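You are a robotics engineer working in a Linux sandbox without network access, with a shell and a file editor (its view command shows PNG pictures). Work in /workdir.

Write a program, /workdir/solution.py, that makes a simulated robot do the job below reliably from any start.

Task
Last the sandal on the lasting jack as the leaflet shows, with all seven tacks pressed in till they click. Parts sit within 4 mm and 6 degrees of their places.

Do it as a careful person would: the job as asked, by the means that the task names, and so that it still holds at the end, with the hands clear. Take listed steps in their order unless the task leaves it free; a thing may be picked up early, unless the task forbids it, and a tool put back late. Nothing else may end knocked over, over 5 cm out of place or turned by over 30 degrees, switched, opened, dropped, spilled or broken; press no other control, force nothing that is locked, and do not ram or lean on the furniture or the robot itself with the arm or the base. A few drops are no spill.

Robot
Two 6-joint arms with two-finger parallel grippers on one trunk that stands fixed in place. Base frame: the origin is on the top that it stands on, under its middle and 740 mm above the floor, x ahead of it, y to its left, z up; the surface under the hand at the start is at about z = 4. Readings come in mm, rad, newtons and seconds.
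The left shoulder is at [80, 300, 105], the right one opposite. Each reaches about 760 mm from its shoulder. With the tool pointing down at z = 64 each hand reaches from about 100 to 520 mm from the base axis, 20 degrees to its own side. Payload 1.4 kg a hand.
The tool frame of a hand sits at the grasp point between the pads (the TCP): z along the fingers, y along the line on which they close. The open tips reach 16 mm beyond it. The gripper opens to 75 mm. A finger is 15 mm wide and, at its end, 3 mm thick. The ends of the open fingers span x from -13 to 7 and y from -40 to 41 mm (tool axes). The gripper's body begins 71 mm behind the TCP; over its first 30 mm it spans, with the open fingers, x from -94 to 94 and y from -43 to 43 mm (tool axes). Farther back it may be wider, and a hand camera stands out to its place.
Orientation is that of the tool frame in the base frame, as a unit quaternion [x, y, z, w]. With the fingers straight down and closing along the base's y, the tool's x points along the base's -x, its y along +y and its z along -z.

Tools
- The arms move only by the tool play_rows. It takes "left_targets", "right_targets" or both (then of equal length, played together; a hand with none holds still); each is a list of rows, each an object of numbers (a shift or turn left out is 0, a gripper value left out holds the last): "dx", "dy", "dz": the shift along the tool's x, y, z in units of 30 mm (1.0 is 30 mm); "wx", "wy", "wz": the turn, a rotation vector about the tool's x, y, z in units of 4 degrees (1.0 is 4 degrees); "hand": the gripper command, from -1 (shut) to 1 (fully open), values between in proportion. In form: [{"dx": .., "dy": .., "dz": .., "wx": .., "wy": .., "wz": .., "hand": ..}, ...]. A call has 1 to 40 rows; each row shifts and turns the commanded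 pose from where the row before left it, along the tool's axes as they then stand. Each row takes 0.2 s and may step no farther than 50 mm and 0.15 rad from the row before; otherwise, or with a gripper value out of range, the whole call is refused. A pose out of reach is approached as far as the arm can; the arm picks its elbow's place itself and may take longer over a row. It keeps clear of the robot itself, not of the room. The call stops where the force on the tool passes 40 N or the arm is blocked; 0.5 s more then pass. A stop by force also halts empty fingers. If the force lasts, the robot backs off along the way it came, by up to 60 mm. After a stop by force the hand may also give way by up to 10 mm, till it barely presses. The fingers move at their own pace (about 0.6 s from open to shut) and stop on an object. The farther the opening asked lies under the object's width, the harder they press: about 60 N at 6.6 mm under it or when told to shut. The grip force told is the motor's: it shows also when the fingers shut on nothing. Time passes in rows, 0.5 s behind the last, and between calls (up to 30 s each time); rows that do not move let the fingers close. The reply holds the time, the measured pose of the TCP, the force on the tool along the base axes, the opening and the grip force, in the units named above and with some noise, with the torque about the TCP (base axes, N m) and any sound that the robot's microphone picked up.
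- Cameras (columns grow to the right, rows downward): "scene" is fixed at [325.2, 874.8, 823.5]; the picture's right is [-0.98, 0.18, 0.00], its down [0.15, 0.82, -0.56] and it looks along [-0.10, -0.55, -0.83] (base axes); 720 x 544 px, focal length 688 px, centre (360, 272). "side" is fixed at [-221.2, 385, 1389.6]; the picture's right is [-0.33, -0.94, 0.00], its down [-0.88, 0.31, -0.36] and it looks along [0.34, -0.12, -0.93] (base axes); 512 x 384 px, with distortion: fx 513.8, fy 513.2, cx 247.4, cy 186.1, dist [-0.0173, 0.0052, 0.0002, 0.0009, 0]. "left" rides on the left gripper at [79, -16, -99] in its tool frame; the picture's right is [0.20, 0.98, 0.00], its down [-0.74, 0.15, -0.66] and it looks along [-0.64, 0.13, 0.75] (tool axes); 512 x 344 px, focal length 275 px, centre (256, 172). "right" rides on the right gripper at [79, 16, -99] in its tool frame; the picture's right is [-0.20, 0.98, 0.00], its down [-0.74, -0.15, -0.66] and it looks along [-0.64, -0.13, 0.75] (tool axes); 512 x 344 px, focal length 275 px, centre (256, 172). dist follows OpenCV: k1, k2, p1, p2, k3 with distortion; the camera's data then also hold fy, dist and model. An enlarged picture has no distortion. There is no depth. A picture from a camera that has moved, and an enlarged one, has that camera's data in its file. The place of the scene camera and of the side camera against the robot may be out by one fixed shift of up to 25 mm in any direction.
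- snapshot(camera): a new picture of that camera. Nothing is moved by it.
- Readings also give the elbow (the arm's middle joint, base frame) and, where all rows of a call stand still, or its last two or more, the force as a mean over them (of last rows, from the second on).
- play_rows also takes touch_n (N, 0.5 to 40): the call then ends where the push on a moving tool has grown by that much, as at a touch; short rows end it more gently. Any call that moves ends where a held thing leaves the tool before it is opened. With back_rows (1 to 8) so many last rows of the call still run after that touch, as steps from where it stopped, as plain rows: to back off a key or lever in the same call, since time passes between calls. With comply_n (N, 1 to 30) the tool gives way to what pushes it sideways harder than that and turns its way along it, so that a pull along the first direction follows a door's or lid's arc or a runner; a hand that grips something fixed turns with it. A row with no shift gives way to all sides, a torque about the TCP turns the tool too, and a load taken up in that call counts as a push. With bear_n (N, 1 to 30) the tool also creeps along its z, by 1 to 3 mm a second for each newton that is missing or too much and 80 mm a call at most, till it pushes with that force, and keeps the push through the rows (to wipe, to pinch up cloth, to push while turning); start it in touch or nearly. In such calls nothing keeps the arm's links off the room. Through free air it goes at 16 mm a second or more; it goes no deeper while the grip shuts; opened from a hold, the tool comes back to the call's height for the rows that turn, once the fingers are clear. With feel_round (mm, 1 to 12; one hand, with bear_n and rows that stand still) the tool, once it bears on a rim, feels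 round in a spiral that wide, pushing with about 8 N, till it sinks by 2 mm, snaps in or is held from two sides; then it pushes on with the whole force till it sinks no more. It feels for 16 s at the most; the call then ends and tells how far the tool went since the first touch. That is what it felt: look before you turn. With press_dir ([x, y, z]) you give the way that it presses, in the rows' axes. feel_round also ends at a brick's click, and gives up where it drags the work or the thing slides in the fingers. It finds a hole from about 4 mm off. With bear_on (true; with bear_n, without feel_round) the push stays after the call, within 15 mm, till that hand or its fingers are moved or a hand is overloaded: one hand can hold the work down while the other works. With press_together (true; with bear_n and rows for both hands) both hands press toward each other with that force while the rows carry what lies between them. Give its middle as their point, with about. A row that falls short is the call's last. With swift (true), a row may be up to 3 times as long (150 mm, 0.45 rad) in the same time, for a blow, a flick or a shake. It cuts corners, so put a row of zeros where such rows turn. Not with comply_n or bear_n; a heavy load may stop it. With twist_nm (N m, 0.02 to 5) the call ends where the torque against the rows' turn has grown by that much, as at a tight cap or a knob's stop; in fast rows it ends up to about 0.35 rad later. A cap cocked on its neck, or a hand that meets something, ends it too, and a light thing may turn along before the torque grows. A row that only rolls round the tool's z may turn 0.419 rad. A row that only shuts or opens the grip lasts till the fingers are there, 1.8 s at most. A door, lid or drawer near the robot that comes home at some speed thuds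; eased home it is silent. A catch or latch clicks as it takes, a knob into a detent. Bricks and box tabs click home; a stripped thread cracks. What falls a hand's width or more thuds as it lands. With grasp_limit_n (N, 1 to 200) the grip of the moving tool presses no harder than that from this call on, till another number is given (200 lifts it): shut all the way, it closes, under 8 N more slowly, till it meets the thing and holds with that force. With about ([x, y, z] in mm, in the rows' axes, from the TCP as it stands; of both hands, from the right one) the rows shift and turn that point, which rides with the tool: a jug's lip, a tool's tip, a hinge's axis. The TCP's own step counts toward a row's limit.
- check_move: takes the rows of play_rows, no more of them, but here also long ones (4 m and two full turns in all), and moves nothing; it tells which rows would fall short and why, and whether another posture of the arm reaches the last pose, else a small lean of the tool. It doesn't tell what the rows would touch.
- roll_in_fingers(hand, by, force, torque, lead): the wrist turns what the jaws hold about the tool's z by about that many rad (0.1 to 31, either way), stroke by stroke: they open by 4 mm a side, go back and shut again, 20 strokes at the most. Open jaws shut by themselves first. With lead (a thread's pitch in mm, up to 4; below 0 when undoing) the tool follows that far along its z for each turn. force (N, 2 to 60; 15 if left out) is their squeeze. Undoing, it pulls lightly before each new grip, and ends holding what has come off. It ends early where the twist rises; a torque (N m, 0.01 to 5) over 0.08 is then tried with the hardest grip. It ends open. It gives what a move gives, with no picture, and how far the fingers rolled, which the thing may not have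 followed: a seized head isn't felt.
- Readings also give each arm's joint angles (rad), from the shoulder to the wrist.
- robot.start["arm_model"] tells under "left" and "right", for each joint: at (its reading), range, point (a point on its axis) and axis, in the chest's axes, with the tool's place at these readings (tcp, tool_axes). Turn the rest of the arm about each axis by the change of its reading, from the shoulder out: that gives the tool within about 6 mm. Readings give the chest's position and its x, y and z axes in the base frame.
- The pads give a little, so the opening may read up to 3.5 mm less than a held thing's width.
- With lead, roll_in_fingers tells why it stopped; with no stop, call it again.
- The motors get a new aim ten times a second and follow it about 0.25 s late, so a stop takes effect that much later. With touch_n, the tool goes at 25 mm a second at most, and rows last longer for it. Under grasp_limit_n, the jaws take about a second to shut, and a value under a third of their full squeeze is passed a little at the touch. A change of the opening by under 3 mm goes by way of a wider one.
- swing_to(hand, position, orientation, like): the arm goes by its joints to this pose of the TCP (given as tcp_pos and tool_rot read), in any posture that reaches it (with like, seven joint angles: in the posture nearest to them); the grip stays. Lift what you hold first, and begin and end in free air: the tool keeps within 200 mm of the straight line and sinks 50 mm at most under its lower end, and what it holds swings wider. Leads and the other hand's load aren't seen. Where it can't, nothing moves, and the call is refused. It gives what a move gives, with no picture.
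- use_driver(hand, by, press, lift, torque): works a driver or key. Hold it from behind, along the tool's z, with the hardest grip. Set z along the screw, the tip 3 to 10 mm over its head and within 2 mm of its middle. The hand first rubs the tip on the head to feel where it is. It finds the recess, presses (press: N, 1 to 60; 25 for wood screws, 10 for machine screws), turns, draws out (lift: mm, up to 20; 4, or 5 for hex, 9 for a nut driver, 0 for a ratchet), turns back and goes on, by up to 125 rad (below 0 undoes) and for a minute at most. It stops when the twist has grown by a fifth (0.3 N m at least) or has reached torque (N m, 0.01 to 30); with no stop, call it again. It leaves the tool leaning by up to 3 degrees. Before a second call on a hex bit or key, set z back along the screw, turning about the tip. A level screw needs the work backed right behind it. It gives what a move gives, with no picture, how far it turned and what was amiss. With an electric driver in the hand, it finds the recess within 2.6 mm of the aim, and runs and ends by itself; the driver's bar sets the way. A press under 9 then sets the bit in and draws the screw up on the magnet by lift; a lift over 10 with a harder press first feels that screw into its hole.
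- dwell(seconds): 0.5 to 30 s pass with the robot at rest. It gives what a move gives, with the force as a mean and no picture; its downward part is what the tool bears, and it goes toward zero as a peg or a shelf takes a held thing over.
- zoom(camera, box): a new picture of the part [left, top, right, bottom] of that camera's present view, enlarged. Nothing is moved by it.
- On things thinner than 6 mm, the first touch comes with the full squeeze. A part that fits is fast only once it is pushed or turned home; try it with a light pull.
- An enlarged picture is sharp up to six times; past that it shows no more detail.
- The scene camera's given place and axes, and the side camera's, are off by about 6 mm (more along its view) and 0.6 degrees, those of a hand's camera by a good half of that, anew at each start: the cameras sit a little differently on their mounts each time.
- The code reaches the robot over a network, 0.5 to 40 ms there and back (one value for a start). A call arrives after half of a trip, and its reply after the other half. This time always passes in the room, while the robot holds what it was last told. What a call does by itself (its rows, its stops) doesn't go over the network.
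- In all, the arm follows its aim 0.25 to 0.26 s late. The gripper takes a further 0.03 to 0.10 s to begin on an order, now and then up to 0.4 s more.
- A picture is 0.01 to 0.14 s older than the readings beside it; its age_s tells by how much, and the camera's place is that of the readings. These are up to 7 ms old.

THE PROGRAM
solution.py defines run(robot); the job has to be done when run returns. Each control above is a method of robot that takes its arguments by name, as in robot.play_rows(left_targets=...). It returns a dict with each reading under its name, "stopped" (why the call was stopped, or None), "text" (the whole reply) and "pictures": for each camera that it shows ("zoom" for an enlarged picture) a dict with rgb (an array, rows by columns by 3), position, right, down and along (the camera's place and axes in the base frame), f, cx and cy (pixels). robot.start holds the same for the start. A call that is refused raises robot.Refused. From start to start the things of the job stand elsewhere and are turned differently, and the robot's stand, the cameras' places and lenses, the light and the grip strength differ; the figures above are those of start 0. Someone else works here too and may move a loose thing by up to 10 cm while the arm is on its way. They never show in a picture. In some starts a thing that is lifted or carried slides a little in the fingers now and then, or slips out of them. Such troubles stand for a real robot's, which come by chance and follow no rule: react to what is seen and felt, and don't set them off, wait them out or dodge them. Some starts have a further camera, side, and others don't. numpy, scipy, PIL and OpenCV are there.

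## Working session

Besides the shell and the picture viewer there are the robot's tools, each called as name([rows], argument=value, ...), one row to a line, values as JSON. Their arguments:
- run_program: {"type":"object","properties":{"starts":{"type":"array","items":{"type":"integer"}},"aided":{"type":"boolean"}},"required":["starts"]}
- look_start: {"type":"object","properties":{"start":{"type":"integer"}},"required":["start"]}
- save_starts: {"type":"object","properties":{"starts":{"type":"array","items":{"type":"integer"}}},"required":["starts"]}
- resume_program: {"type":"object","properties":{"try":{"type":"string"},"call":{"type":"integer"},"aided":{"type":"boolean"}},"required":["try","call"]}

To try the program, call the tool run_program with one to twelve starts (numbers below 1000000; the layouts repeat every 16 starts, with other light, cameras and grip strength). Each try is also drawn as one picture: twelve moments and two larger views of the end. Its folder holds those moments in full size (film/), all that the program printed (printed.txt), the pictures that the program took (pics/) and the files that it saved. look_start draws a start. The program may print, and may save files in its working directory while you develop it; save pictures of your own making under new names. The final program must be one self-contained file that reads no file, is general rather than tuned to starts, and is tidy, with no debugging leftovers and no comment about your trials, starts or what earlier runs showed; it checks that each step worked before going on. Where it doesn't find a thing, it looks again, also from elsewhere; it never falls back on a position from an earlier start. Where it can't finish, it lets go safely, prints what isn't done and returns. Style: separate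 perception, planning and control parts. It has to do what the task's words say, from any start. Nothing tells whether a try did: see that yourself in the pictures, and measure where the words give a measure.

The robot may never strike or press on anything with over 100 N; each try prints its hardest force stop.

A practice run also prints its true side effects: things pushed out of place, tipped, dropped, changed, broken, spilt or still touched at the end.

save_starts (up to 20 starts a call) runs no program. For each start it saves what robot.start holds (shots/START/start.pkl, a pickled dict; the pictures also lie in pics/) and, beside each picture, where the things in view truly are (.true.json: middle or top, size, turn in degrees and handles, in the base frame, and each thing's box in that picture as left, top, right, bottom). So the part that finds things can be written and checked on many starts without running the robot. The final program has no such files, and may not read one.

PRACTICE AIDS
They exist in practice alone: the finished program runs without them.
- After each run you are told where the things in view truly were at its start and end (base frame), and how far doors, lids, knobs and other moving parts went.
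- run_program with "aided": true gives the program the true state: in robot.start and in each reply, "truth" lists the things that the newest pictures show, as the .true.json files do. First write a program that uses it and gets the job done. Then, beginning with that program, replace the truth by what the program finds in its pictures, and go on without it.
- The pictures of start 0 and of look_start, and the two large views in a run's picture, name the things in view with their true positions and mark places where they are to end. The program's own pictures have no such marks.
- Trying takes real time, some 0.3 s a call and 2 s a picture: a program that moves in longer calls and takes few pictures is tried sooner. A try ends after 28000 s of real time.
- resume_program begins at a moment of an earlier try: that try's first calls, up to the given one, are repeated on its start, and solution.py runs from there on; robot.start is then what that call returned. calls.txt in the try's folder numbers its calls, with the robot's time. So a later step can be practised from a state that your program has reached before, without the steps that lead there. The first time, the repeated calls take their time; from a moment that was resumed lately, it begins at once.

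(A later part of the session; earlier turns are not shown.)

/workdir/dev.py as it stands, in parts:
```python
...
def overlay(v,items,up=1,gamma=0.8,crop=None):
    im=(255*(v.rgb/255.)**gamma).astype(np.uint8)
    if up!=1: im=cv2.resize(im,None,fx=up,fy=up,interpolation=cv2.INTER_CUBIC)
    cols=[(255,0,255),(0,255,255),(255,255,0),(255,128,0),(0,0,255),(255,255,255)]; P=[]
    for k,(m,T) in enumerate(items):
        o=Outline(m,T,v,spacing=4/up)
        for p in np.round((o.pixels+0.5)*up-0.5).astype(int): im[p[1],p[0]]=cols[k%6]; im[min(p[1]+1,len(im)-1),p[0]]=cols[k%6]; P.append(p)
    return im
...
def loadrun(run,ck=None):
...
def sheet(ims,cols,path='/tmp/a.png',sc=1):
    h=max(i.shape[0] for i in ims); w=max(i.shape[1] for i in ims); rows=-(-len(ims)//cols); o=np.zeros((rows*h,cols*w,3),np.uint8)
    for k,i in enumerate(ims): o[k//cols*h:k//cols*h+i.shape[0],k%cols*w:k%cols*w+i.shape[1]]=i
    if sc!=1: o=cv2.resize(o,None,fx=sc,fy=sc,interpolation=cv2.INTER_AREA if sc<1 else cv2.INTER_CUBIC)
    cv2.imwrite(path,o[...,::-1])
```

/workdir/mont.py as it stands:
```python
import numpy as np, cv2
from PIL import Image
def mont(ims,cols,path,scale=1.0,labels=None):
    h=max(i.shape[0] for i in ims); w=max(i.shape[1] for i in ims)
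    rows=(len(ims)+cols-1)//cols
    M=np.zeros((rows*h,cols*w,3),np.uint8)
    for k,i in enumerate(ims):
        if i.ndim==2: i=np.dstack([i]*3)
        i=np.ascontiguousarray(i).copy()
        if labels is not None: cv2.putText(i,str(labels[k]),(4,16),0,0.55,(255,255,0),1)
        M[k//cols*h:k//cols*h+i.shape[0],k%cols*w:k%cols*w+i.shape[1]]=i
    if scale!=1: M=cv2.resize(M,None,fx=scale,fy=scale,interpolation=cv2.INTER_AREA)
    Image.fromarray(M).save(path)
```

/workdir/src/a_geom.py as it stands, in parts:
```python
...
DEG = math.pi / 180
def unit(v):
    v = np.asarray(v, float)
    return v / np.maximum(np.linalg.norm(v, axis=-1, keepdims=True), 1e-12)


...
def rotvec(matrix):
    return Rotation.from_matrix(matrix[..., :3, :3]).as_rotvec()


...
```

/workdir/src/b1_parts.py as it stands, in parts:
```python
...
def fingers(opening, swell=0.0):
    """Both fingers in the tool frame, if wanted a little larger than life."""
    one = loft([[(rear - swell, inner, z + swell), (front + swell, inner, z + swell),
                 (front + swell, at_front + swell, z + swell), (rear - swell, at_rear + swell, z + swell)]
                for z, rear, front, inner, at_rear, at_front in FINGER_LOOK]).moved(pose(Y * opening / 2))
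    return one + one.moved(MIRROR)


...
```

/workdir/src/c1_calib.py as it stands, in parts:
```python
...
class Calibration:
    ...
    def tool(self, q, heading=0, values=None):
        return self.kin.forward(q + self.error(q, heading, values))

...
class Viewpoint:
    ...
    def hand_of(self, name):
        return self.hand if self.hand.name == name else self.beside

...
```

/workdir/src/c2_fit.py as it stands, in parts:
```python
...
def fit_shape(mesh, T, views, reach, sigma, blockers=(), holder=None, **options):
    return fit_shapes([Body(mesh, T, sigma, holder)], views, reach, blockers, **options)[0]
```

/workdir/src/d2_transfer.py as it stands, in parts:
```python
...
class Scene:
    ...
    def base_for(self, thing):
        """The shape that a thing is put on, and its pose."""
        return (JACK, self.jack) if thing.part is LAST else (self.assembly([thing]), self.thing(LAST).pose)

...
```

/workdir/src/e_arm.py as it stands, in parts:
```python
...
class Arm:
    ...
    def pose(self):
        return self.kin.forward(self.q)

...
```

```bash
cd /workdir; cat runs/049_start36/log.txt | awk '$1>=214 && $1<=262' | sed 's/ cpu *[0-9]*|/|/; s/  */ /g' | grep -v "settle\|touch \|File\|^ *[a-z~^]" | cut -c1-200; ls runs/049_start36/o | awk -F_ '$1>=225 && $1<=262' | tr '\n' ' '
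```

```text
 214 426s| PICK shank right width 16.0 open 40.0 cost 0.08+0.12 [ 0.15 0.39 -0.91]
 216 430s| refit shank 0.93 0.81 [-0.6 -0.2 1.3] [ 0.4 -0.5 1.3] [0.2 0.5 0.2]
 218 431s| refit shank 0.88 1.81 [-0.1 0.3 -0.1] [-0.2 -0.2 -0.1] [ 0.4 0. -0. ]
 224 439s| shut shank 15.0 26.4 for 16.0 [-0.2 -0.6 1.4] [ 0.5 -0.5 0.2]
 226 441s| in hand shank 0.77 0.86 [-0.9 0.1 -1.8] [0.7 0.2 0.5]
 226 441s| CHECKPOINT shank held 342 MB
 227 445s| watch 6 0.49 [[-0.5, -0.8, 0.4]] own 0.95
 231 449s| measured 2 0.71 0.64 | 0.55 1.74 base [-1.4 0.5 -0.1] [-0.2 -0. -0. ] held [0.4 1. 0.2] [11.9 0.3 -5.3] [-1.6, 2.2, 3.2]
 231 449s| measured 2 0.72 0.64 | 0.67 1.80 base [0.9 0.1 1.3] [ 0.5 0.5 -0.2] held [-0.8 -0.6 2.2] [-2.5 0. 1.2] [-3.8, 2.3, 5.9]
 239 454s| measured 4 0.70 1.18 | 0.66 3.49 base [ 0.8 -0.2 -0.2] [ 0. 0.1 -0.1] held [-0.2 0.1 0.1] [ 1.3 -0.6 -0.7] [-3.9, 0.9, 5.7]
 239 454s| lined up [[-0.6, 0.2, -0.7], [-0.6, 0.5, -0.7]]
 248 460s| measured 4 0.69 1.15 | 0.63 3.62 base [-0.6 0.4 -0.2] [-0.2 -0.1 0.1] held [-0.3 -0.1 0.5] [ 0.3 -0.2 -0.4] [-2.7, 0.3, 5.0]
 248 460s| lined up [[0.3, -0.7, 0.4], [0.3, -0.3, 0.1]]
 249 462s| short [[-0.4, 0.3, -0.2], [-0.4, 0.3, -0.1]] [ 0. -0.1 -0.1] [ 0.5 -0.1 1.3]
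 251 462s| measured 4 0.71 1.17 | 0.58 1.78 base [-1.4 0.3 -0.5] [-1.1 -0.2 0.3] held [-0.9 -0.2 1.8] [ 0.8 -1.7 -0.2] [-2.6, 1.0, 4.3]
 251 462s| measured 4 0.72 1.16 | 0.64 1.67 base [-2. -0. -1.3] [-0. -0.5 0.2] held [ 0.5 0.6 -3. ] [-0.8 -3.3 -0.4] [-2.1, 1.1, 3.5]
 251 462s| threaded [[-0.5, 0.4, -0.2], [-0.6, 0.1, -1.6]]
 256 466s| inspected 0.71 1.34 | 0.39 0.66 [85.6 2.2 1.8] [-0.9 1.2 -0.1]
 256 466s| inspected 0.71 1.33 | 0.36 1.50 [85.2 1.4 4.3] [15. 4. -0.9]
 256 466s| inspected 0.72 1.29 | 0.91 1.87 [90.1 -5. 8.1] [28.2 -0. -0.2]
 256 466s| inspected 0.71 1.29 | 0.91 1.87 [90. -5. 8.1] [28.2 -0.1 -0.2]
 256 466s| verdict (8.13206104162164, 3.7533931623304646) (7.337237844069178, 8.19740060022289)
 256 466s| CHECKPOINT after step 342 MB
 256 466s| TRUE last(278 72 103 -90/0) inso(277 72 137 -90/0) shan(273 95 143 90/26)
 256 466s| STEP shank None 1
 261 478s| examined shank [259. 98. 143.] [260. 97. 141.] 0.89 0.81
 261 478s| TROUBLE no hand can get at the shank
 261 478s| CHECKPOINT after step 345 MB
 261 478s| TRUE last(278 72 103 -90/0) inso(277 72 137 -90/0) shan(273 95 143 90/26)
0226_inhand.jpg 0230_m.jpg 0231_m.jpg 0238_m.jpg 0239_m.jpg 0247_m.jpg 0248_m.jpg 0250_m.jpg 0251_m.jpg 0255_i.jpg 0256_i.jpg 
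```

```bash
cd /workdir; ./ov 049_start36 0226 0230 0231 0247 0248 0250 0251 0255 0256; cat ov
```

```text
['0226_inhand', '0230_m', '0231_m', '0247_m', '0248_m', '0250_m', '0251_m', '0255_i', '0256_i']
#!/usr/bin/env python
import sys,glob,cv2,numpy as np
d=sorted(glob.glob('/workdir/runs/%s*'%(sys.argv[1] if sys.argv[1]!='-' else '[0-9]')))[-1]
if '_start' not in sys.argv[1] or True:
    ex=[x for x in glob.glob('/workdir/runs/'+sys.argv[1])]; d=ex[0] if ex else d
fs=[f for p in sys.argv[2:] for f in sorted(glob.glob(d+'/o/'+(p.zfill(4) if p.isdigit() else p)+'*'))][-9:]
print([f.split('/')[-1][:-4] for f in fs])
ims=[cv2.putText(cv2.imread(f),f.split('/')[-1][:-4],(3,14),0,0.5,(0,255,255),1) for f in fs]
cols=min(len(ims),3 if len(ims)!=4 else 2); h,w=ims[0].shape[:2]; o=np.zeros((-(-len(ims)//cols)*h,cols*w,3),np.uint8)
for k,i in enumerate(ims): o[k//cols*h:k//cols*h+h,k%cols*w:k%cols*w+w]=i
if cols==3 and len(ims)>3: o=cv2.resize(o,None,fx=.85,fy=.85,interpolation=cv2.INTER_AREA)
cv2.imwrite('/tmp/a.png',o)
```

View /tmp/a.png

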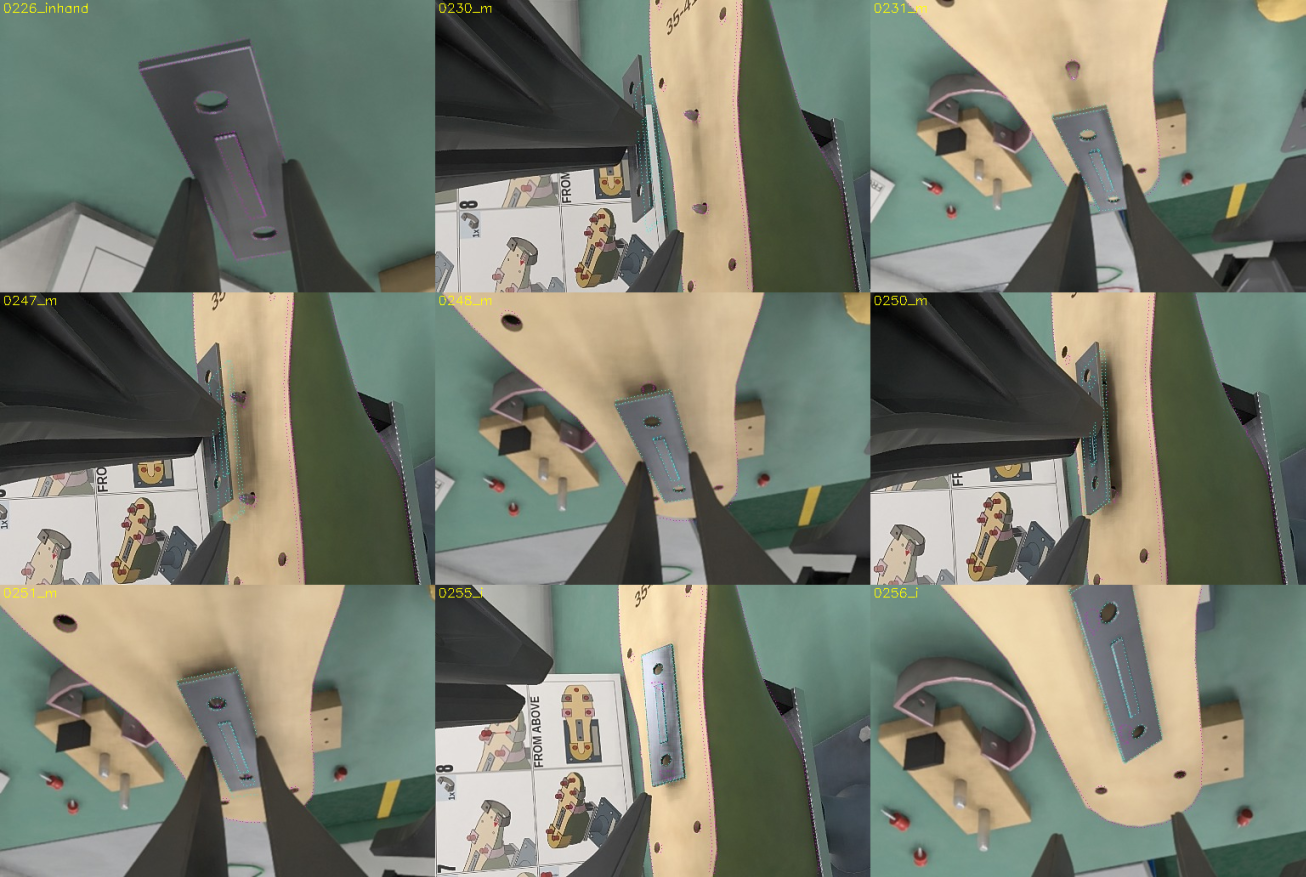

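```bash
cd /workdir; cat src/c2_fit.py; sed -n 1,110p src/c1_calib.py
```

```text
# ======================================================================
# Perception: fitting a shape's edges to pictures
# ======================================================================

def tones(view, blur):
    """Brightness and two hue channels, scaled so that shadows count less than changes of colour."""
    return blurred_tones(view, 2 ** round(math.log2(max(blur, 0.7) / 0.7)) * 0.7)


@functools.lru_cache(16)
def blurred_tones(view, blur):
    r, g, b = cv2.split(cv2.GaussianBlur(view.rgb.astype(np.float32), (0, 0), blur))
    total = r + g + b + 60
    return cv2.merge([np.sqrt(total) * 5, (r - g) * 420 / total, (r + g - 2 * b) * 170 / total])


def covered(points, triangles, slack):
    """Which points lie behind one of the triangles; all in the camera's frame."""
    triangles = triangles[(triangles[:, :, 2] > 5).all(1)]
    if not len(triangles) or not len(points):
        return np.zeros(len(points), bool)
    flat, corners = points[:, :2] / points[:, 2:], triangles[..., :2] / triangles[..., 2:]
    volume = np.linalg.det(triangles)
    near = ((corners.max(1) > flat.min(0)) & (corners.min(1) < flat.max(0))).all(1) & (volume < -1e-3)
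    shares = points.astype(np.float32) @ np.linalg.inv(triangles[near]).transpose(2, 1, 0).astype(np.float32)
    within = shares.min(0) > 1e-5
    return (within & (shares.sum(0) > 1 + slack / points[:, 2:])).any(1)


class Outline:
    """Points along those edges of a posed shape that a view shows, a margin (mm) clear of the hands and their loads."""

    def __init__(self, mesh, T, view, blockers=(), spacing=5.0, own_hand=False, margin=0.0):
        to_camera = inv(view.pose) @ T
        eye = inv(to_camera)[:3, 3]
        ends, sides, crease = mesh.edges
        facing = np.einsum("eki,ei->ek", sides, unit(eye - mesh.points[ends[:, 0]]))
        rim = (facing[:, 0] > 0) != (facing[:, 1] > 0)
        corners = apply(to_camera, mesh.points)
        use = (rim | crease & (facing.min(1) > 0.12)) & (corners[ends, 2] > 10).all(1)
        ends, rim, outward = ends[use], rim[use], sides[use].sum(1)
        pixels = view.f * corners[ends, :2] / corners[ends, 2:]
        run = pixels[:, 1] - pixels[:, 0]
        reach = np.cumsum(np.r_[0, np.linalg.norm(run, axis=1)])
        marks = np.arange(spacing / 2, reach[-1], spacing)
        edge = np.searchsorted(reach, marks) - 1
        share = ((marks - reach[edge]) / (reach[edge + 1] - reach[edge]))[:, None]
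        c = corners[ends[edge, 0]] * (1 - share) + corners[ends[edge, 1]] * share
        normals = unit(run[edge] @ np.array([[0, -1], [1, 0]]))
        beyond = c + 0.1 * outward[edge] @ to_camera[:3, :3].T
        normals *= np.where(((beyond[:, :2] / beyond[:, 2:] - c[:, :2] / c[:, 2:]) * normals).sum(1) < 0, -1, 1)[:, None]
        pixels = view.f * c[:, :2] / c[:, 2:] + view.centre
        keep = np.ones(len(c), bool)
        keep[covered(c, corners[mesh.faces], 0.6)] = False
        self.possible = int(keep.sum())
        keep &= view.inside(pixels, 2)
        hands = [] if own_hand else view.blockers()
        for (other, where), clear in [(posed, 0) for posed in blockers] + [(posed, margin) for posed in hands]:
            if other is not mesh:
                triangles = apply(inv(view.pose) @ where, other.points)[other.faces]
                for aside in {0, -clear, clear}:
                    keep[keep] = ~covered(c[keep] + aside * np.pad(normals[keep], ((0, 0), (0, 1))), triangles, 1.0)
        self.ends, self.share, self.rim = ends[edge][keep], share[keep], rim[edge][keep]
        self.pixels, self.normals, self.depth = pixels[keep], normals[keep], c[keep, 2]
        self.points = self.on(mesh)

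    def on(self, mesh):
        return mesh.points[self.ends[:, 0]] * (1 - self.share) + mesh.points[self.ends[:, 1]] * self.share

    def profiles(self, view, reach):
        """Offsets along the normals, and how strong an edge of the picture is at each (0 to 1, at peaks only)."""
        step = max(0.5, reach / 12)
        offsets = np.arange(-round(reach / step) - 2, round(reach / step) + 3) * step
        image, along = tones(view, step), self.normals @ np.array([[0, 1], [-1, 0]])
        line = self.pixels[:, None] + offsets[:, None] * self.normals[:, None]
        strip = sum(cv2.remap(image, (line + k * max(step, 1.2) * along[:, None]).astype(np.float32), None,
                              cv2.INTER_LINEAR, borderMode=cv2.BORDER_REPLICATE) for k in (-1, 0, 1)) / 3
        slope = np.linalg.norm(strip[:, 2:] - strip[:, :-2], axis=2) * max(step, 1.0) ** 0.7 / step
        left, middle, right = slope[:, :-2], slope[:, 1:-1], slope[:, 2:]
        peak = (middle >= left) & (middle > right)
        where = offsets[2:-2] + step * np.where(peak, 0.5 * (left - right) / np.minimum(left - 2 * middle + right, -1e-6), 0)
        strength = middle ** 2 / (middle ** 2 + 5.0 ** 2) * (middle / (slope.max(1, keepdims=True) + 1e-6)) ** 0.7
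        return where, strength * peak


def pull_to_edges(where, strength, moved, sigma):
    """For outline points that have moved so far: the distance to their edges, and a weight."""
    apart = moved[:, None] - where
    odds = strength * np.exp(-0.5 * (apart / sigma) ** 2)
    total = odds.sum(1)
    return (odds * apart).sum(1) / (total + 1e-9), total / (total + 0.12), odds.max(1)


class Fit:
    """A shape's pose, the share of its outline that the pictures confirm, and how many whole outlines they show."""

    def __init__(self, T, support=0.0, seen=0.0):
        self.pose, self.support, self.seen, self.merit = T, support, seen, support


class Body:
    """A shape to be fitted. sigma tells how far it may stray from its pose, along and about the base axes.

    For a shape in a hand (the holder is the arm's name), the pose and the axes are those of the tool frame.
    Stale views are those taken before it last moved.
    """

    def __init__(self, mesh, T, sigma, holder=None, stale=()):
        self.mesh, self.pose, self.sigma, self.holder, self.stale = mesh, T, np.array(sigma, float), holder, stale
        self.centre = (mesh.points.min(0) + mesh.points.max(0)) / 2

    def frame(self, view):
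        return view.hand_of(self.holder).tool if self.holder else np.eye(4)

    def scale(self, view):
        return view.f / max(np.linalg.norm(apply(self.frame(view) @ self.pose, self.centre) - view.pose[:3, 3]), 30)

    def strays(self, T):
        """How far a pose strays, in sigmas, and how that changes with a twist of the pose."""
        R = T[:3, :3]
        stray = np.r_[apply(T, self.centre) - apply(self.pose, self.centre), rotvec(R @ self.pose[:3, :3].T)]
        return stray / self.sigma, np.block([[R, R @ np.cross(self.centre, np.eye(3))], [np.zeros((3, 3)), R]]) / self.sigma[:, None]


def fit_shapes(bodies, views, reach, blockers=(), samples=260, own_hand=False, offsets=None):
    """Moves shapes by up to about reach (mm) till their edges lie on those of the pictures.

    The result holds for the arm as it stood in the last view; at the other stands, the arms may have been a little off.
    If offsets are given (a pose for each stand), the fit starts from them and brings them up to date.
    """
    poses, own, datum = [body.pose for body in bodies], 6 * len(bodies), views[-1].hand
    pivot = pose(apply(bodies[0].frame(views[-1]) @ poses[0], bodies[0].centre))
    holders = [body.holder for body in bodies if body.holder]
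    hands = {hand.stand: hand for view in views[::-1] for hand in [view.hand] + [view.hand_of(name) for name in holders]}
    stands, slips = list(hands), np.zeros((len(hands), 6))
    looseness = [min(0.5 + gap(hand.tool, datum.tool)[0] / 200, 1) if hand.name == datum.name else 1.9 if offsets is None else 4
                 for hand in hands.values()]
    stiffness = 1 / np.outer([1e-3] + looseness[1:], [0.6] * 3 + [0.12 * DEG] * 3).ravel() ** 2
    for k, stand in enumerate(stands):
        if k and stand in (offsets or ()):
            offset = inv(pivot) @ offsets[stand] @ pivot
            slips[k] = np.r_[offset[:3, 3], rotvec(offset)]

    def slipped(n, view):
        """The stands that bear on where a view shows a body, each with its sign."""
        holding = [(stands.index(view.hand_of(bodies[n].holder).stand), 1)] if bodies[n].holder else []
        return [(stands.index(view.stand), -1)] + holding

    def placed(n, view):
        return pivot @ twist(sum(sign * slips[k] for k, sign in slipped(n, view))) @ inv(pivot) @ bodies[n].frame(view) @ poses[n]

    floor, fits = 2.5 / max(body.scale(view) for body in bodies for view in views), [Fit(T) for T in poses]
    for level in np.geomspace(max(reach, floor), floor, int(math.log(max(reach / floor, 1)) / 0.6) + 2):
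        found = []
        for n, body, view in [(n, body, view) for n, body in enumerate(bodies) for view in views if view not in body.stale]:
            others = [(other.mesh, placed(m, view)) for m, other in enumerate(bodies) if not other.holder and view not in other.stale]
            spacing = max(2.5, min(np.ptp(body.mesh.points, axis=0).max() * body.scale(view), 500) * 5 / samples)
            outline = Outline(body.mesh, placed(n, view), view, list(blockers) + others, spacing, own_hand, 0 if body.holder else level)
            if len(outline.points) > 3:
                pixels = max(level * body.scale(view), 2.5)
                found.append((n, view, outline, pixels) + outline.profiles(view, pixels * 1.3))
        for narrow in (0.55, 0.42, 0.32):
            H, pull = np.diag(np.r_[np.zeros(own), stiffness]), np.r_[np.zeros(own), stiffness * slips.ravel()]
            tally = np.zeros((len(bodies), 3))
            for n, view, outline, pixels, where, strength in found:
                T = placed(n, view)
                c = apply(inv(view.pose) @ T, outline.points)
                flat = c[:, :2] / c[:, 2:]
                moved = ((view.f * flat + view.centre - outline.pixels) * outline.normals).sum(1)
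                miss, weight, best = pull_to_edges(where, strength, moved, narrow * pixels)
                push = view.f / c[:, 2:] * np.c_[outline.normals, -(outline.normals * flat).sum(1)] @ view.pose[:3, :3].T
                J = np.zeros((len(c), len(H)))
                J[:, 6 * n:6 * n + 6] = np.c_[push @ T[:3, :3], np.cross(outline.points, push @ T[:3, :3])]
                for k, sign in slipped(n, view):
                    J[:, own + 6 * k:own + 6 * k + 6] += sign * np.c_[push, np.cross(apply(inv(pivot) @ T, outline.points), push)]
                weighted = J.T * weight / (narrow * pixels * 1.5) ** 2
                H, pull = H + weighted @ J, pull + weighted @ miss
                tally[n] += np.minimum(best * 2, 1).sum(), len(c), len(c) / outline.possible
            for n, body in enumerate(bodies):
                stray, J = body.strays(poses[n])
                H[6 * n:6 * n + 6, 6 * n:6 * n + 6] += J.T @ J
                pull[6 * n:6 * n + 6] += J.T @ stray
            steps = -np.linalg.solve(H, pull).reshape(-1, 6)
            poses, slips = [T @ twist(step) for T, step in zip(poses, steps)], slips + steps[len(bodies):]
            fits = [Fit(T, good / max(count, 1), seen) for T, (good, count, seen) in zip(poses, tally)]
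    if offsets is not None:
        offsets.update({stand: pivot @ twist(slip) @ inv(pivot) for stand, slip in zip(stands, slips)})
    for n, fit in enumerate(fits):  #D
        fit.slips = {s: v.round(1)[:3].tolist() for s, v in zip(stands, slips)}  #D
        fit.drawn = {view: placed(n, view) for view in views}  #D
    return fits


def fit_shape(mesh, T, views, reach, sigma, blockers=(), holder=None, **options):
    return fit_shapes([Body(mesh, T, sigma, holder)], views, reach, blockers, **options)[0]


# ======================================================================
# Perception: pictures and the calibration of arms and hand cameras
# ======================================================================

class Calibration:
    """Where an arm and its camera truly are, given what the motors read."""

    SIGMA = np.r_[[2 * DEG] * 6, [4.0] * 3, [0.45 * DEG] * 3, 0.3]
    GIVE = np.array([0, 0.045, 0.08, 0.42, 0.55, 0.8]) * DEG     # per N m of gravity
    PLAY = np.array([0.12, 0.01, 0, 0, 0, 0.01]) * DEG

    def __init__(self, kin, told_mount):
        self.kin, self.told_mount = kin, told_mount
        self.values, self.bench_hue = np.zeros(len(self.SIGMA)), np.zeros(2, np.float32)

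    def gravity(self, q):
        p, axes, T = self.kin.joint_lines(q)
        hand = T[..., :3, :3] @ np.array([-35.0, 0, -85]) + T[..., :3, 3]
        links = [(1.3, (p[..., 1, :] + p[..., 2, :]) / 2), (1.0, (p[..., 2, :] + p[..., 3, :]) / 2),
                 (0.45, (p[..., 3, :] + p[..., 4, :]) / 2), (0.35, p[..., 5, :]), (0.6, hand)]
        torque = np.zeros(np.shape(q))
        for j, (mass, centre) in enumerate(links):
            each = (np.cross(centre[..., None, :] - p, -0.0098 * mass * Z) * axes).sum(-1)
            torque[..., :j + 2] += each[..., :j + 2]
        return torque

    def error(self, q, heading=0, values=None):
        values = self.values if values is None else values
        return values[:6] + (1 + values[12]) * self.GIVE * self.gravity(q) - self.PLAY * heading

    def mount(self, values=None):
        return self.told_mount @ twist((self.values if values is None else values)[6:12])

    def tool(self, q, heading=0, values=None):
        return self.kin.forward(q + self.error(q, heading, values))

    def joints(self, T):
        """The readings at which the tool truly has the pose T."""
        q = self.kin.inverse(T)
        return q - self.error(q)


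Hand = collections.namedtuple("Hand", "name stand tool opening load")
Hand.__doc__ = """A hand as it stands between two moves. Its load is a shape with its pose in the tool frame."""


class Viewpoint:
    """What a hand's camera sees; the other hand may stand beside it. Pixel centres have whole coordinates."""

    def __init__(self, picture, mount, hand, beside=None):
        self.f, self.centre = picture["f"], np.array([picture["cx"], picture["cy"]]) - 0.5
        self.size = np.array(picture["rgb"].shape[1::-1])
        self.pose, self.hand, self.beside = hand.tool @ mount, hand, beside

    def hand_of(self, name):
        return self.hand if self.hand.name == name else self.beside

    def project(self, points):
        c = apply(inv(self.pose), points)
        return self.f * c[..., :2] / np.maximum(c[..., 2:], 1.0) + self.centre

    def rays(self, pixels):
        flat = (np.asarray(pixels, float) - self.centre) / self.f
        return unit(np.concatenate([flat, np.ones_like(flat[..., :1])], -1)) @ self.pose[:3, :3].T

    def on_level(self, pixels, z):
        rays, eye = self.rays(pixels), self.pose[:3, 3]
        return eye + rays * (z - eye[2]) / np.minimum(rays[..., 2:], -0.02)

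    def blockers(self):
        """The shapes of the hands and of what they hold, with their poses."""
        hands = [hand for hand in (self.hand, self.beside) if hand]
        return ([(hand_shape(round(hand.opening), hand is self.beside), hand.tool) for hand in hands]
                + [(hand.load[0], hand.tool @ hand.load[1]) for hand in hands if hand.load])

    def inside(self, pixels, border=0):
        return ((pixels >= border) & (pixels <= self.size - 1 - border)).all(-1)


class View(Viewpoint):
    """One picture of a hand's camera. Pictures of one stand were taken without a move between them."""

    def __init__(self, picture, calibration, heading, hand, beside=None):
        super().__init__(picture, np.eye(4), hand, beside)
        self.rgb, self.told = picture["rgb"], told_pose(picture)
        self.calibration, self.heading, self.stand = calibration, heading, hand.stand
        self.update()

    def update(self):
        cal = self.calibration
        self.q = cal.kin.inverse(cal.kin.level @ self.told @ inv(cal.told_mount))
        self.hand = self.hand._replace(tool=cal.tool(self.q, self.heading))
        self.pose = self.hand.tool @ cal.mount()


def silhouette(view, mesh, T):
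    """The pixels that a posed shape covers."""
    mask = np.zeros(view.rgb.shape[:2], np.uint8)
    corners = apply(inv(view.pose) @ T, mesh.points)[mesh.faces]
    corners = corners[(corners[:, :, 2] > 5).all(1)]
    for triangle in (8 * (view.f * corners[..., :2] / corners[..., 2:] + view.centre)).clip(-1e5, 1e5).astype(np.int32):
        cv2.fillConvexPoly(mask, triangle, 1, shift=3)
    return mask > 0


@functools.lru_cache(64)
def hand_mask(view, border=1.0):
    """The pixels that the hand and its load cover, with a border of about so many mm."""
```

```bash
cd /workdir; sed -n 90,200p dev.py; cat devwrap.py; grep -n "FINGER_LOOK" -A12 src/b1_parts.py | head -50
```

```text
        print('; '.join(f'{k}={np.round(P[k],2).tolist()}'+('?' if np.max(sd[k])>0.4 else '') for k in keys))
        for T in Ts: print('pose',T[:3,3],Rotation.from_matrix(T[:3,:3]).as_euler('xyz',degrees=True))
    return P,Ts,{(si,id(v)):Ts[si]@twist(slips[st.index((si,v.stand))]) for si,v in VV}

def perview(m,T,vs,tries=(([0,0,0],1.5),([0,0,0],3),([0,0,0],6)),sigma=(4,4,4,.02,.02,.02)):
    sc=[]
    for v in vs:
        f=max([fit_shape(m,T@twist(np.r_[d,0,0,0]),[v],r,sigma=sigma,anchor=T) for d,r in tries],key=lambda f:f.support)
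        print(round(f.support,2),(inv(T)@f.pose)[:3,3],end='; '); sc.append([f.pose,[v]])
    print(); return sc
def showP(P): print('; '.join(f'{k}={np.round(P[k],2).tolist()}' for k in P))
def gam(v): return (255*(v.rgb/255.)**0.75).astype(np.uint8)

def say(*a): print(*a)
def keep_view(*a): pass
def draw(*a): pass
def keep_servo(*a): pass
def servo(run):
    o=[]
    with open(glob.glob(f'/workdir/runs/{run}*/servo.pkl')[-1],'rb') as f:
        while True:
            try: o.append(pickle.load(f))
            except EOFError: return o
def checkpoint(*a): pass
def dpose(A, B):
    D = inv(A) @ B
    return '%s %s' % (np.round(D[:3, 3], 1), np.round(rotvec(D) / DEG, 1))
class Fake:
    class Refused(Exception): pass
    def __init__(s,n):
        s.start=pickle.load(open(f'/workdir/shots/{n}/start.pkl','rb')); s.r=dict(s.start); s.calls=0; s.rows=0
        s.T={h:pose(s.start[h+'_tcp_pos'],Rotation.from_quat(s.start[h+'_tool_rot']).as_matrix()) for h in('left','right')}
        s.M={h:inv(s.T[h])@told_pose(s.start['pictures'][h]) for h in s.T}
    def play_rows(s,**kw):
        s.calls+=1
        for h in s.T:
            for r in kw.get(h+'_targets',[]):
                v=np.array([r[k] for k in("dx","dy","dz","wx","wy","wz")])*([30]*3+[4*DEG]*3); s.rows+=1
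                assert np.linalg.norm(v[:3])<50 and np.linalg.norm(v[3:])<0.15,v
                s.T[h]=s.T[h]@twist(v)
                if 'hand' in r: s.r[h+'_opening']=(r['hand']+1)*37.5
            s.r[h+'_tcp_pos']=s.T[h][:3,3]; s.r[h+'_tool_rot']=Rotation.from_matrix(s.T[h][:3,:3]).as_quat()
        s.r['stopped']=None; s.r['text']=''
        return s.r
    def snapshot(s,camera):
        s.calls+=1; C=s.T[camera]@s.M[camera]
        return dict(pictures={camera:dict(s.start['pictures'][camera],position=C[:3,3],right=C[:3,0],down=C[:3,1],along=C[:3,2])})
    def zoom(s,camera,box): return dict(pictures={'zoom':s.snapshot(camera)['pictures'][camera]})
def loadrun(run,ck=None):
    d=f'/workdir/sv/{run}' if isinstance(run,int) else f'/workdir/runs/{run}'
    S=pickle.load(open(f'{d}/ck/{ck}.pkl' if ck else sorted(glob.glob(d+'/ck/*.pkl'))[-1],'rb'))
    class R: start={}
    g=dict(globals()); g['_STATE']={}
    w=open('/workdir/devwrap.py').read(); exec(w[w.index('def restore'):w.index('def run(')],g)
    job=g['restore'](R(),S); A={a.name:a for a in job.arms}; V=[]
    with open(d+'/views.pkl','rb') as f:
        while True:
            try: r=pickle.load(f)
            except EOFError: break
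            T=r['told']; pic=dict(f=r['f'],cx=r['centre'][0]+.5,cy=r['centre'][1]+.5,rgb=cv2.imdecode(np.frombuffer(r['png'],np.uint8),1),position=T[:3,3],right=T[:3,0],down=T[:3,1],along=T[:3,2])
            ld=r['load'] and (next(p for p in PARTS if p.name==r['load'][0]).mesh,r['load'][1])
            b=r.get('beside'); b=b and Hand(b[0],r.get('bstand') or (b[0],r['call']),b[1],b[2],b[3] and (next(p for p in PARTS if p.name==b[3][0]).mesh,b[3][1]))
            v=View(pic,A[r['arm']].calibration,r['heading'],Hand(r['arm'],r['stand'],np.eye(4),r['opening'],ld),b); v.call=r['call']; v.truth=r['truth']; V.append(v)
    return job,V
def sheet(ims,cols,path='/tmp/a.png',sc=1):
    h=max(i.shape[0] for i in ims); w=max(i.shape[1] for i in ims); rows=-(-len(ims)//cols); o=np.zeros((rows*h,cols*w,3),np.uint8)
    for k,i in enumerate(ims): o[k//cols*h:k//cols*h+i.shape[0],k%cols*w:k%cols*w+i.shape[1]]=i
    if sc!=1: o=cv2.resize(o,None,fx=sc,fy=sc,interpolation=cv2.INTER_AREA if sc<1 else cv2.INTER_CUBIC)
    cv2.imwrite(path,o[...,::-1])

# ---------------- development wrapper ----------------
import resource, pickle, time, os, sys, json, traceback
np.set_printoptions(suppress=True, precision=2, linewidth=200)
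_LOG = open('log.txt', 'w'); _T0 = time.time(); _STATE = dict(calls=0, sim=0.0, views=[], n=0)
np.set_printoptions(legacy='1.25')
def say(*a):
    print('%4d %4.0fs cpu%3.0f|' % (_STATE['calls'], _STATE['sim'], time.process_time()), *a, file=_LOG, flush=True)
class _Proxy:
    def __init__(s, robot): s.r = robot; s.start = robot.start; s.Refused = robot.Refused
    def __getattr__(s, name):
        def call(**kw):
            _STATE['calls'] += 1
            r = getattr(s.r, name)(**kw); _STATE['sim'] = r.get('time', _STATE['sim']); _STATE['reply'] = r
            if r.get('truth'):
                _STATE['truth'] = r['truth']
            odd = [l for l in r['text'].split('\n') if not l.startswith(('time', 'left_', 'right_', 'chest', 'stops so far')) and 'joints allow' not in l] if name == 'play_rows' else []
            if odd: say('TEXT', odd)
            return r
        return call
def keep_view(arm, v):
    v.call = _STATE['calls']; v.truth = _STATE.get('truth')
    rec = dict(call=v.call, arm=arm.name, f=v.f, centre=v.centre, told=v.told, heading=v.heading, opening=v.hand.opening, stand=v.stand, bstand=v.beside and v.beside.stand, beside=v.beside and (v.beside.name, v.beside.tool, v.beside.opening, (arm.partner.held.part.name, arm.partner.in_hand) if arm.partner.held else None), truth=v.truth,
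               load=(arm.held.part.name, arm.in_hand) if arm.held else None, png=cv2.imencode('.jpg', v.rgb, [1, 97, cv2.IMWRITE_JPEG_SAMPLING_FACTOR, 0x111111])[1].tobytes())
    with open('views.pkl', 'ab') as f: pickle.dump(rec, f)
def keep_servo(d):
    with open('servo.pkl', 'ab') as f: pickle.dump(dict(d, call=_STATE['calls']), f)
def draw(tag, v, items):
    im = (255 * (v.rgb / 255.) ** 0.8).astype(np.uint8); cols = [(255, 0, 255), (0, 255, 255), (255, 255, 0), (255, 128, 0)]
    for k, (m, T) in enumerate(items):
        for p in np.round(Outline(m, T, v, spacing=4).pixels).astype(int): im[p[1], p[0]] = cols[k % 4]
    os.makedirs('o', exist_ok=True); _STATE['n'] += 1
    cv2.imwrite('o/%04d_%s.jpg' % (v.call, tag.replace(' ', '_')), im[..., ::-1], [1, 92])
def dpose(A, B):
    D = inv(A) @ B
    return '%s %s' % (np.round(D[:3, 3], 1), np.round(rotvec(D) / DEG, 1))
def checkpoint(job, tag):
    S = dict(tag=tag, calls=_STATE['calls'], jack=job.scene.jack, model=job.robot.start['arm_model'], chest=job.robot.start['chest position'],
             things=[(t.part.name, {k: v for k, v in vars(t).items() if k != 'part'}) for t in job.scene.things],
             job={k: v for k, v in vars(job).items() if k not in ('robot', 'arms', 'scene', 'views', 'tries', 'sought')}, arms=[])
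    for a in job.arms:
        d = {k: v for k, v in vars(a).items() if k not in ('robot', 'kin', 'calibration', 'held', 'lens', 'partner')}
        d['grasp'] = a.grasp and tuple(a.grasp)
        d.update(hue=a.calibration.bench_hue, klevel=a.kin.level, values=a.calibration.values, told_mount=a.calibration.told_mount, held=job.scene.things.index(a.held) if a.held else None,
                 lens={k: v for k, v in a.lens.items() if k != 'rgb'})
        S['arms'].append(d)
    os.makedirs('ck', exist_ok=True); pickle.dump(S, open('ck/%04d.pkl' % _STATE['calls'], 'wb')); say('CHECKPOINT', tag, resource.getrusage(0).ru_maxrss // 1024, 'MB')
    tr = _STATE.get('truth') or []; tr = tr.get('things', []) if isinstance(tr, dict) else tr
    if tr and tag == 'after step': say('TRUE', ' '.join('%s(%d %d %d %d/%d)' % (t['name'].split()[-1][:4], *t['centre'], t.get('yaw', 0), t.get('tilt', 0)) for t in tr if 'centre' in t and 85 < t['centre'][2] < 170 and abs(t['centre'][0] - job.scene.jack[0, 3]) < 70 and 'leaflet' not in t['name']))
def restore(robot, S):
    robot.start = dict(robot.start, arm_model=S['model'], pictures={a['name']: dict(a['lens'], rgb=np.zeros((344, 512, 3), np.uint8)) for a in S['arms']})
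    robot.start['chest position'] = S['chest']
    for a in S['arms']:
        robot.start.update({a['name'] + '_tcp_pos': a['reading'][:3, 3], a['name'] + '_tool_rot': Rotation.from_matrix(a['reading'][:3, :3]).as_quat(), a['name'] + '_opening': a['opening'], a['name'] + '_ft_force': a['force']})
    job = Job(robot); job.scene.jack = S['jack']; vars(job).update({k: v for k, v in S['job'].items() if k not in ('tries', 'sought')})
    for name, d in S['things']:
        t = Thing(next(p for p in PARTS if p.name == name), d['pose']); vars(t).update(d); job.scene.things.append(t)
    for a, d in zip(job.arms, S['arms']):
        d = dict(d); a.calibration.bench_hue = d.pop('hue', None); a.kin.level = d.pop('klevel', np.eye(4)); a.calibration.values = d.pop('values'); a.calibration.told_mount = d.pop('told_mount'); h = d.pop('held'); d.pop('lens')
        d['grasp'] = d.get('grasp') and Grasp(*d['grasp'])
        vars(a).update(d); a.held = None if h is None else job.scene.things[h]
    _STATE['calls'] = S['calls']
    return job
def run(robot):
    robot = _Proxy(robot); _STATE['truth'] = _STATE['truth0'] = robot.start.get('truth')
    job = restore(robot, pickle.load(open(RESUME, 'rb'))) if RESUME else Job(robot)
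    try:
        main(job)
    except Trouble as t:
        say('GAVE UP',t); print('GAVE UP',t); checkpoint(job, 'gave up'); job.withdraw()
    except BaseException:
        say(traceback.format_exc()); print(traceback.format_exc()[-300:])
    checkpoint(job, 'end'); say('real', time.time() - _T0)

def report(job):
    for t in job.scene.things: say('   THING', t.part.name, t.middle.round(), 'tilt', round(math.degrees(math.acos(np.clip(t.pose[2, 2], -1, 1)))), 'placed' * bool(t.placed))
115:FINGER_LOOK = np.array([        # z, the rear and front x, the inner y, the outer y at the rear and at the front
116-    [14.1, -1.9, 5.0, 0, 0.5, 0.5], [12.65, -5.6, 6.8, 0, 1.1, 2.3], [5.05, -12.2, 7.2, 0, 2.0, 3.4],
117-    [-2.0, -17.9, 7.3, 0, 3.6, 4.55], [-12.45, -25.9, 7.5, 0, 5.7, 6.15], [-22, -34.0, 7.7, 0.5, 9.3, 9.6],
118-    [-37, -46.8, 8.0, 1.3, 16.2, 15.5], [-47, -59.3, 8.0, 2.0, 20.6, 19.7], [-54, -84, 8.0, 2.5, 24.0, 23.7],
119-    [-63, -86, 8.0, 2.5, 27.0, 27.0], [-76, -86, 8.0, 2.5, 28.0, 28.0]])
120-FINGER_SECTIONS = np.array([    # the room that a finger takes: z, the rear and front x, the inner and outer y
121-    [16, -7, 6, 0, 2.2], [13.5, -9, 7.3, 0, 2.8], [5, -14.5, 7.4, 0, 3.6], [-2, -20, 7.4, 0, 4.6], [-12.5, -28, 7.5, 0, 6.2],
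122-    [-22, -36, 7.7, 0.5, 9.6], [-37, -49, 8, 1.3, 16], [-45, -61, 8, 2, 20], [-52, -90, 8, 2.5, 24], [-63, -93, 8, 2.5, 27],
123-    [-76, -93, 8, 2.5, 28]])
124-FINGER_CORNERS = np.array([(x, y, z) for z, rear, front, inner, outer in FINGER_SECTIONS
125-                           for x in (rear, front) for y in (inner, outer)])
126-FINGERTIP, OPEN = 16.0, 75.0
127-
--
134:                for z, rear, front, inner, at_rear, at_front in FINGER_LOOK]).moved(pose(Y * opening / 2))
135-    return one + one.moved(MIRROR)
136-
137-
138-@functools.lru_cache(64)
139-def hand_shape(opening, whole):
140-    """What of a hand hides things from its own camera, or all of it."""
141-    front = [fingers(opening, 0.6), box([-94, 12], [-50, 50], [-100, -60])]
142-    return joined(front + whole * [turned(-44, 0, [(-200, 38), (-100, 38)], 8), box([68, 102], [-32, 32], [-122, -88])])
```

```bash
cd /workdir; cat > t_side.py <<'E'
from dev import *
job,V=loadrun('049_start36','0226')
vs={v.call:v for v in V}
w,o=vs[230],vs[231]
arm=[a for a in job.arms if a.held][0]; sc=job.scene
shape,base=sc.base_for(arm.held)
print(base[:3,3], [t for t in w.truth if 'last' in t['name']][0]['centre'])
ims=[]
for v in (w,o):
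    h=v.hand_of(arm.name)
    ims.append(overlay(v,[(shape,base),(arm.held.part.mesh,h.tool@arm.in_hand),(fingers(h.opening),h.tool)]))
    f=fit_shape(shape,base,[v],10,(8,8,8,.012,.012,.03)); print('base',f.support,(f.pose[:3,3]-base[:3,3]),rotvec(f.pose@inv(base))/DEG)
    f=fit_shape(fingers(h.opening),h.tool,[v],12,(8,8,8,.02,.02,.02),own_hand=True); print('fing',f.support,(f.pose[:3,3]-h.tool[:3,3]),rotvec(f.pose@inv(h.tool))/DEG)
    print(unit(v.pose[:3,3]-h.tool[:3,3]))
sheet(ims,2,sc=1.3)
E
python t_side.py
```

```text
[265.04 186.91 135.02] [278.0, 72.0, 103.0]
base 0.6719001726069255 [ 0.53 -1.09 -2.53] [ 0.56 -0.32  0.84]
fing 0.753633133032829 [-1.26  2.31 -3.08] [-2.05 -0.96  1.06]
[-0.78  0.53  0.33]
base 0.8584283972843507 [ 0.68  0.54 -0.01] [-0.21 -0.26 -0.22]
fing 0.9125825646905235 [-0.95 -4.78  2.73] [ 0.93 -0.27 -0.96]
[-0.13 -0.88  0.45]
```

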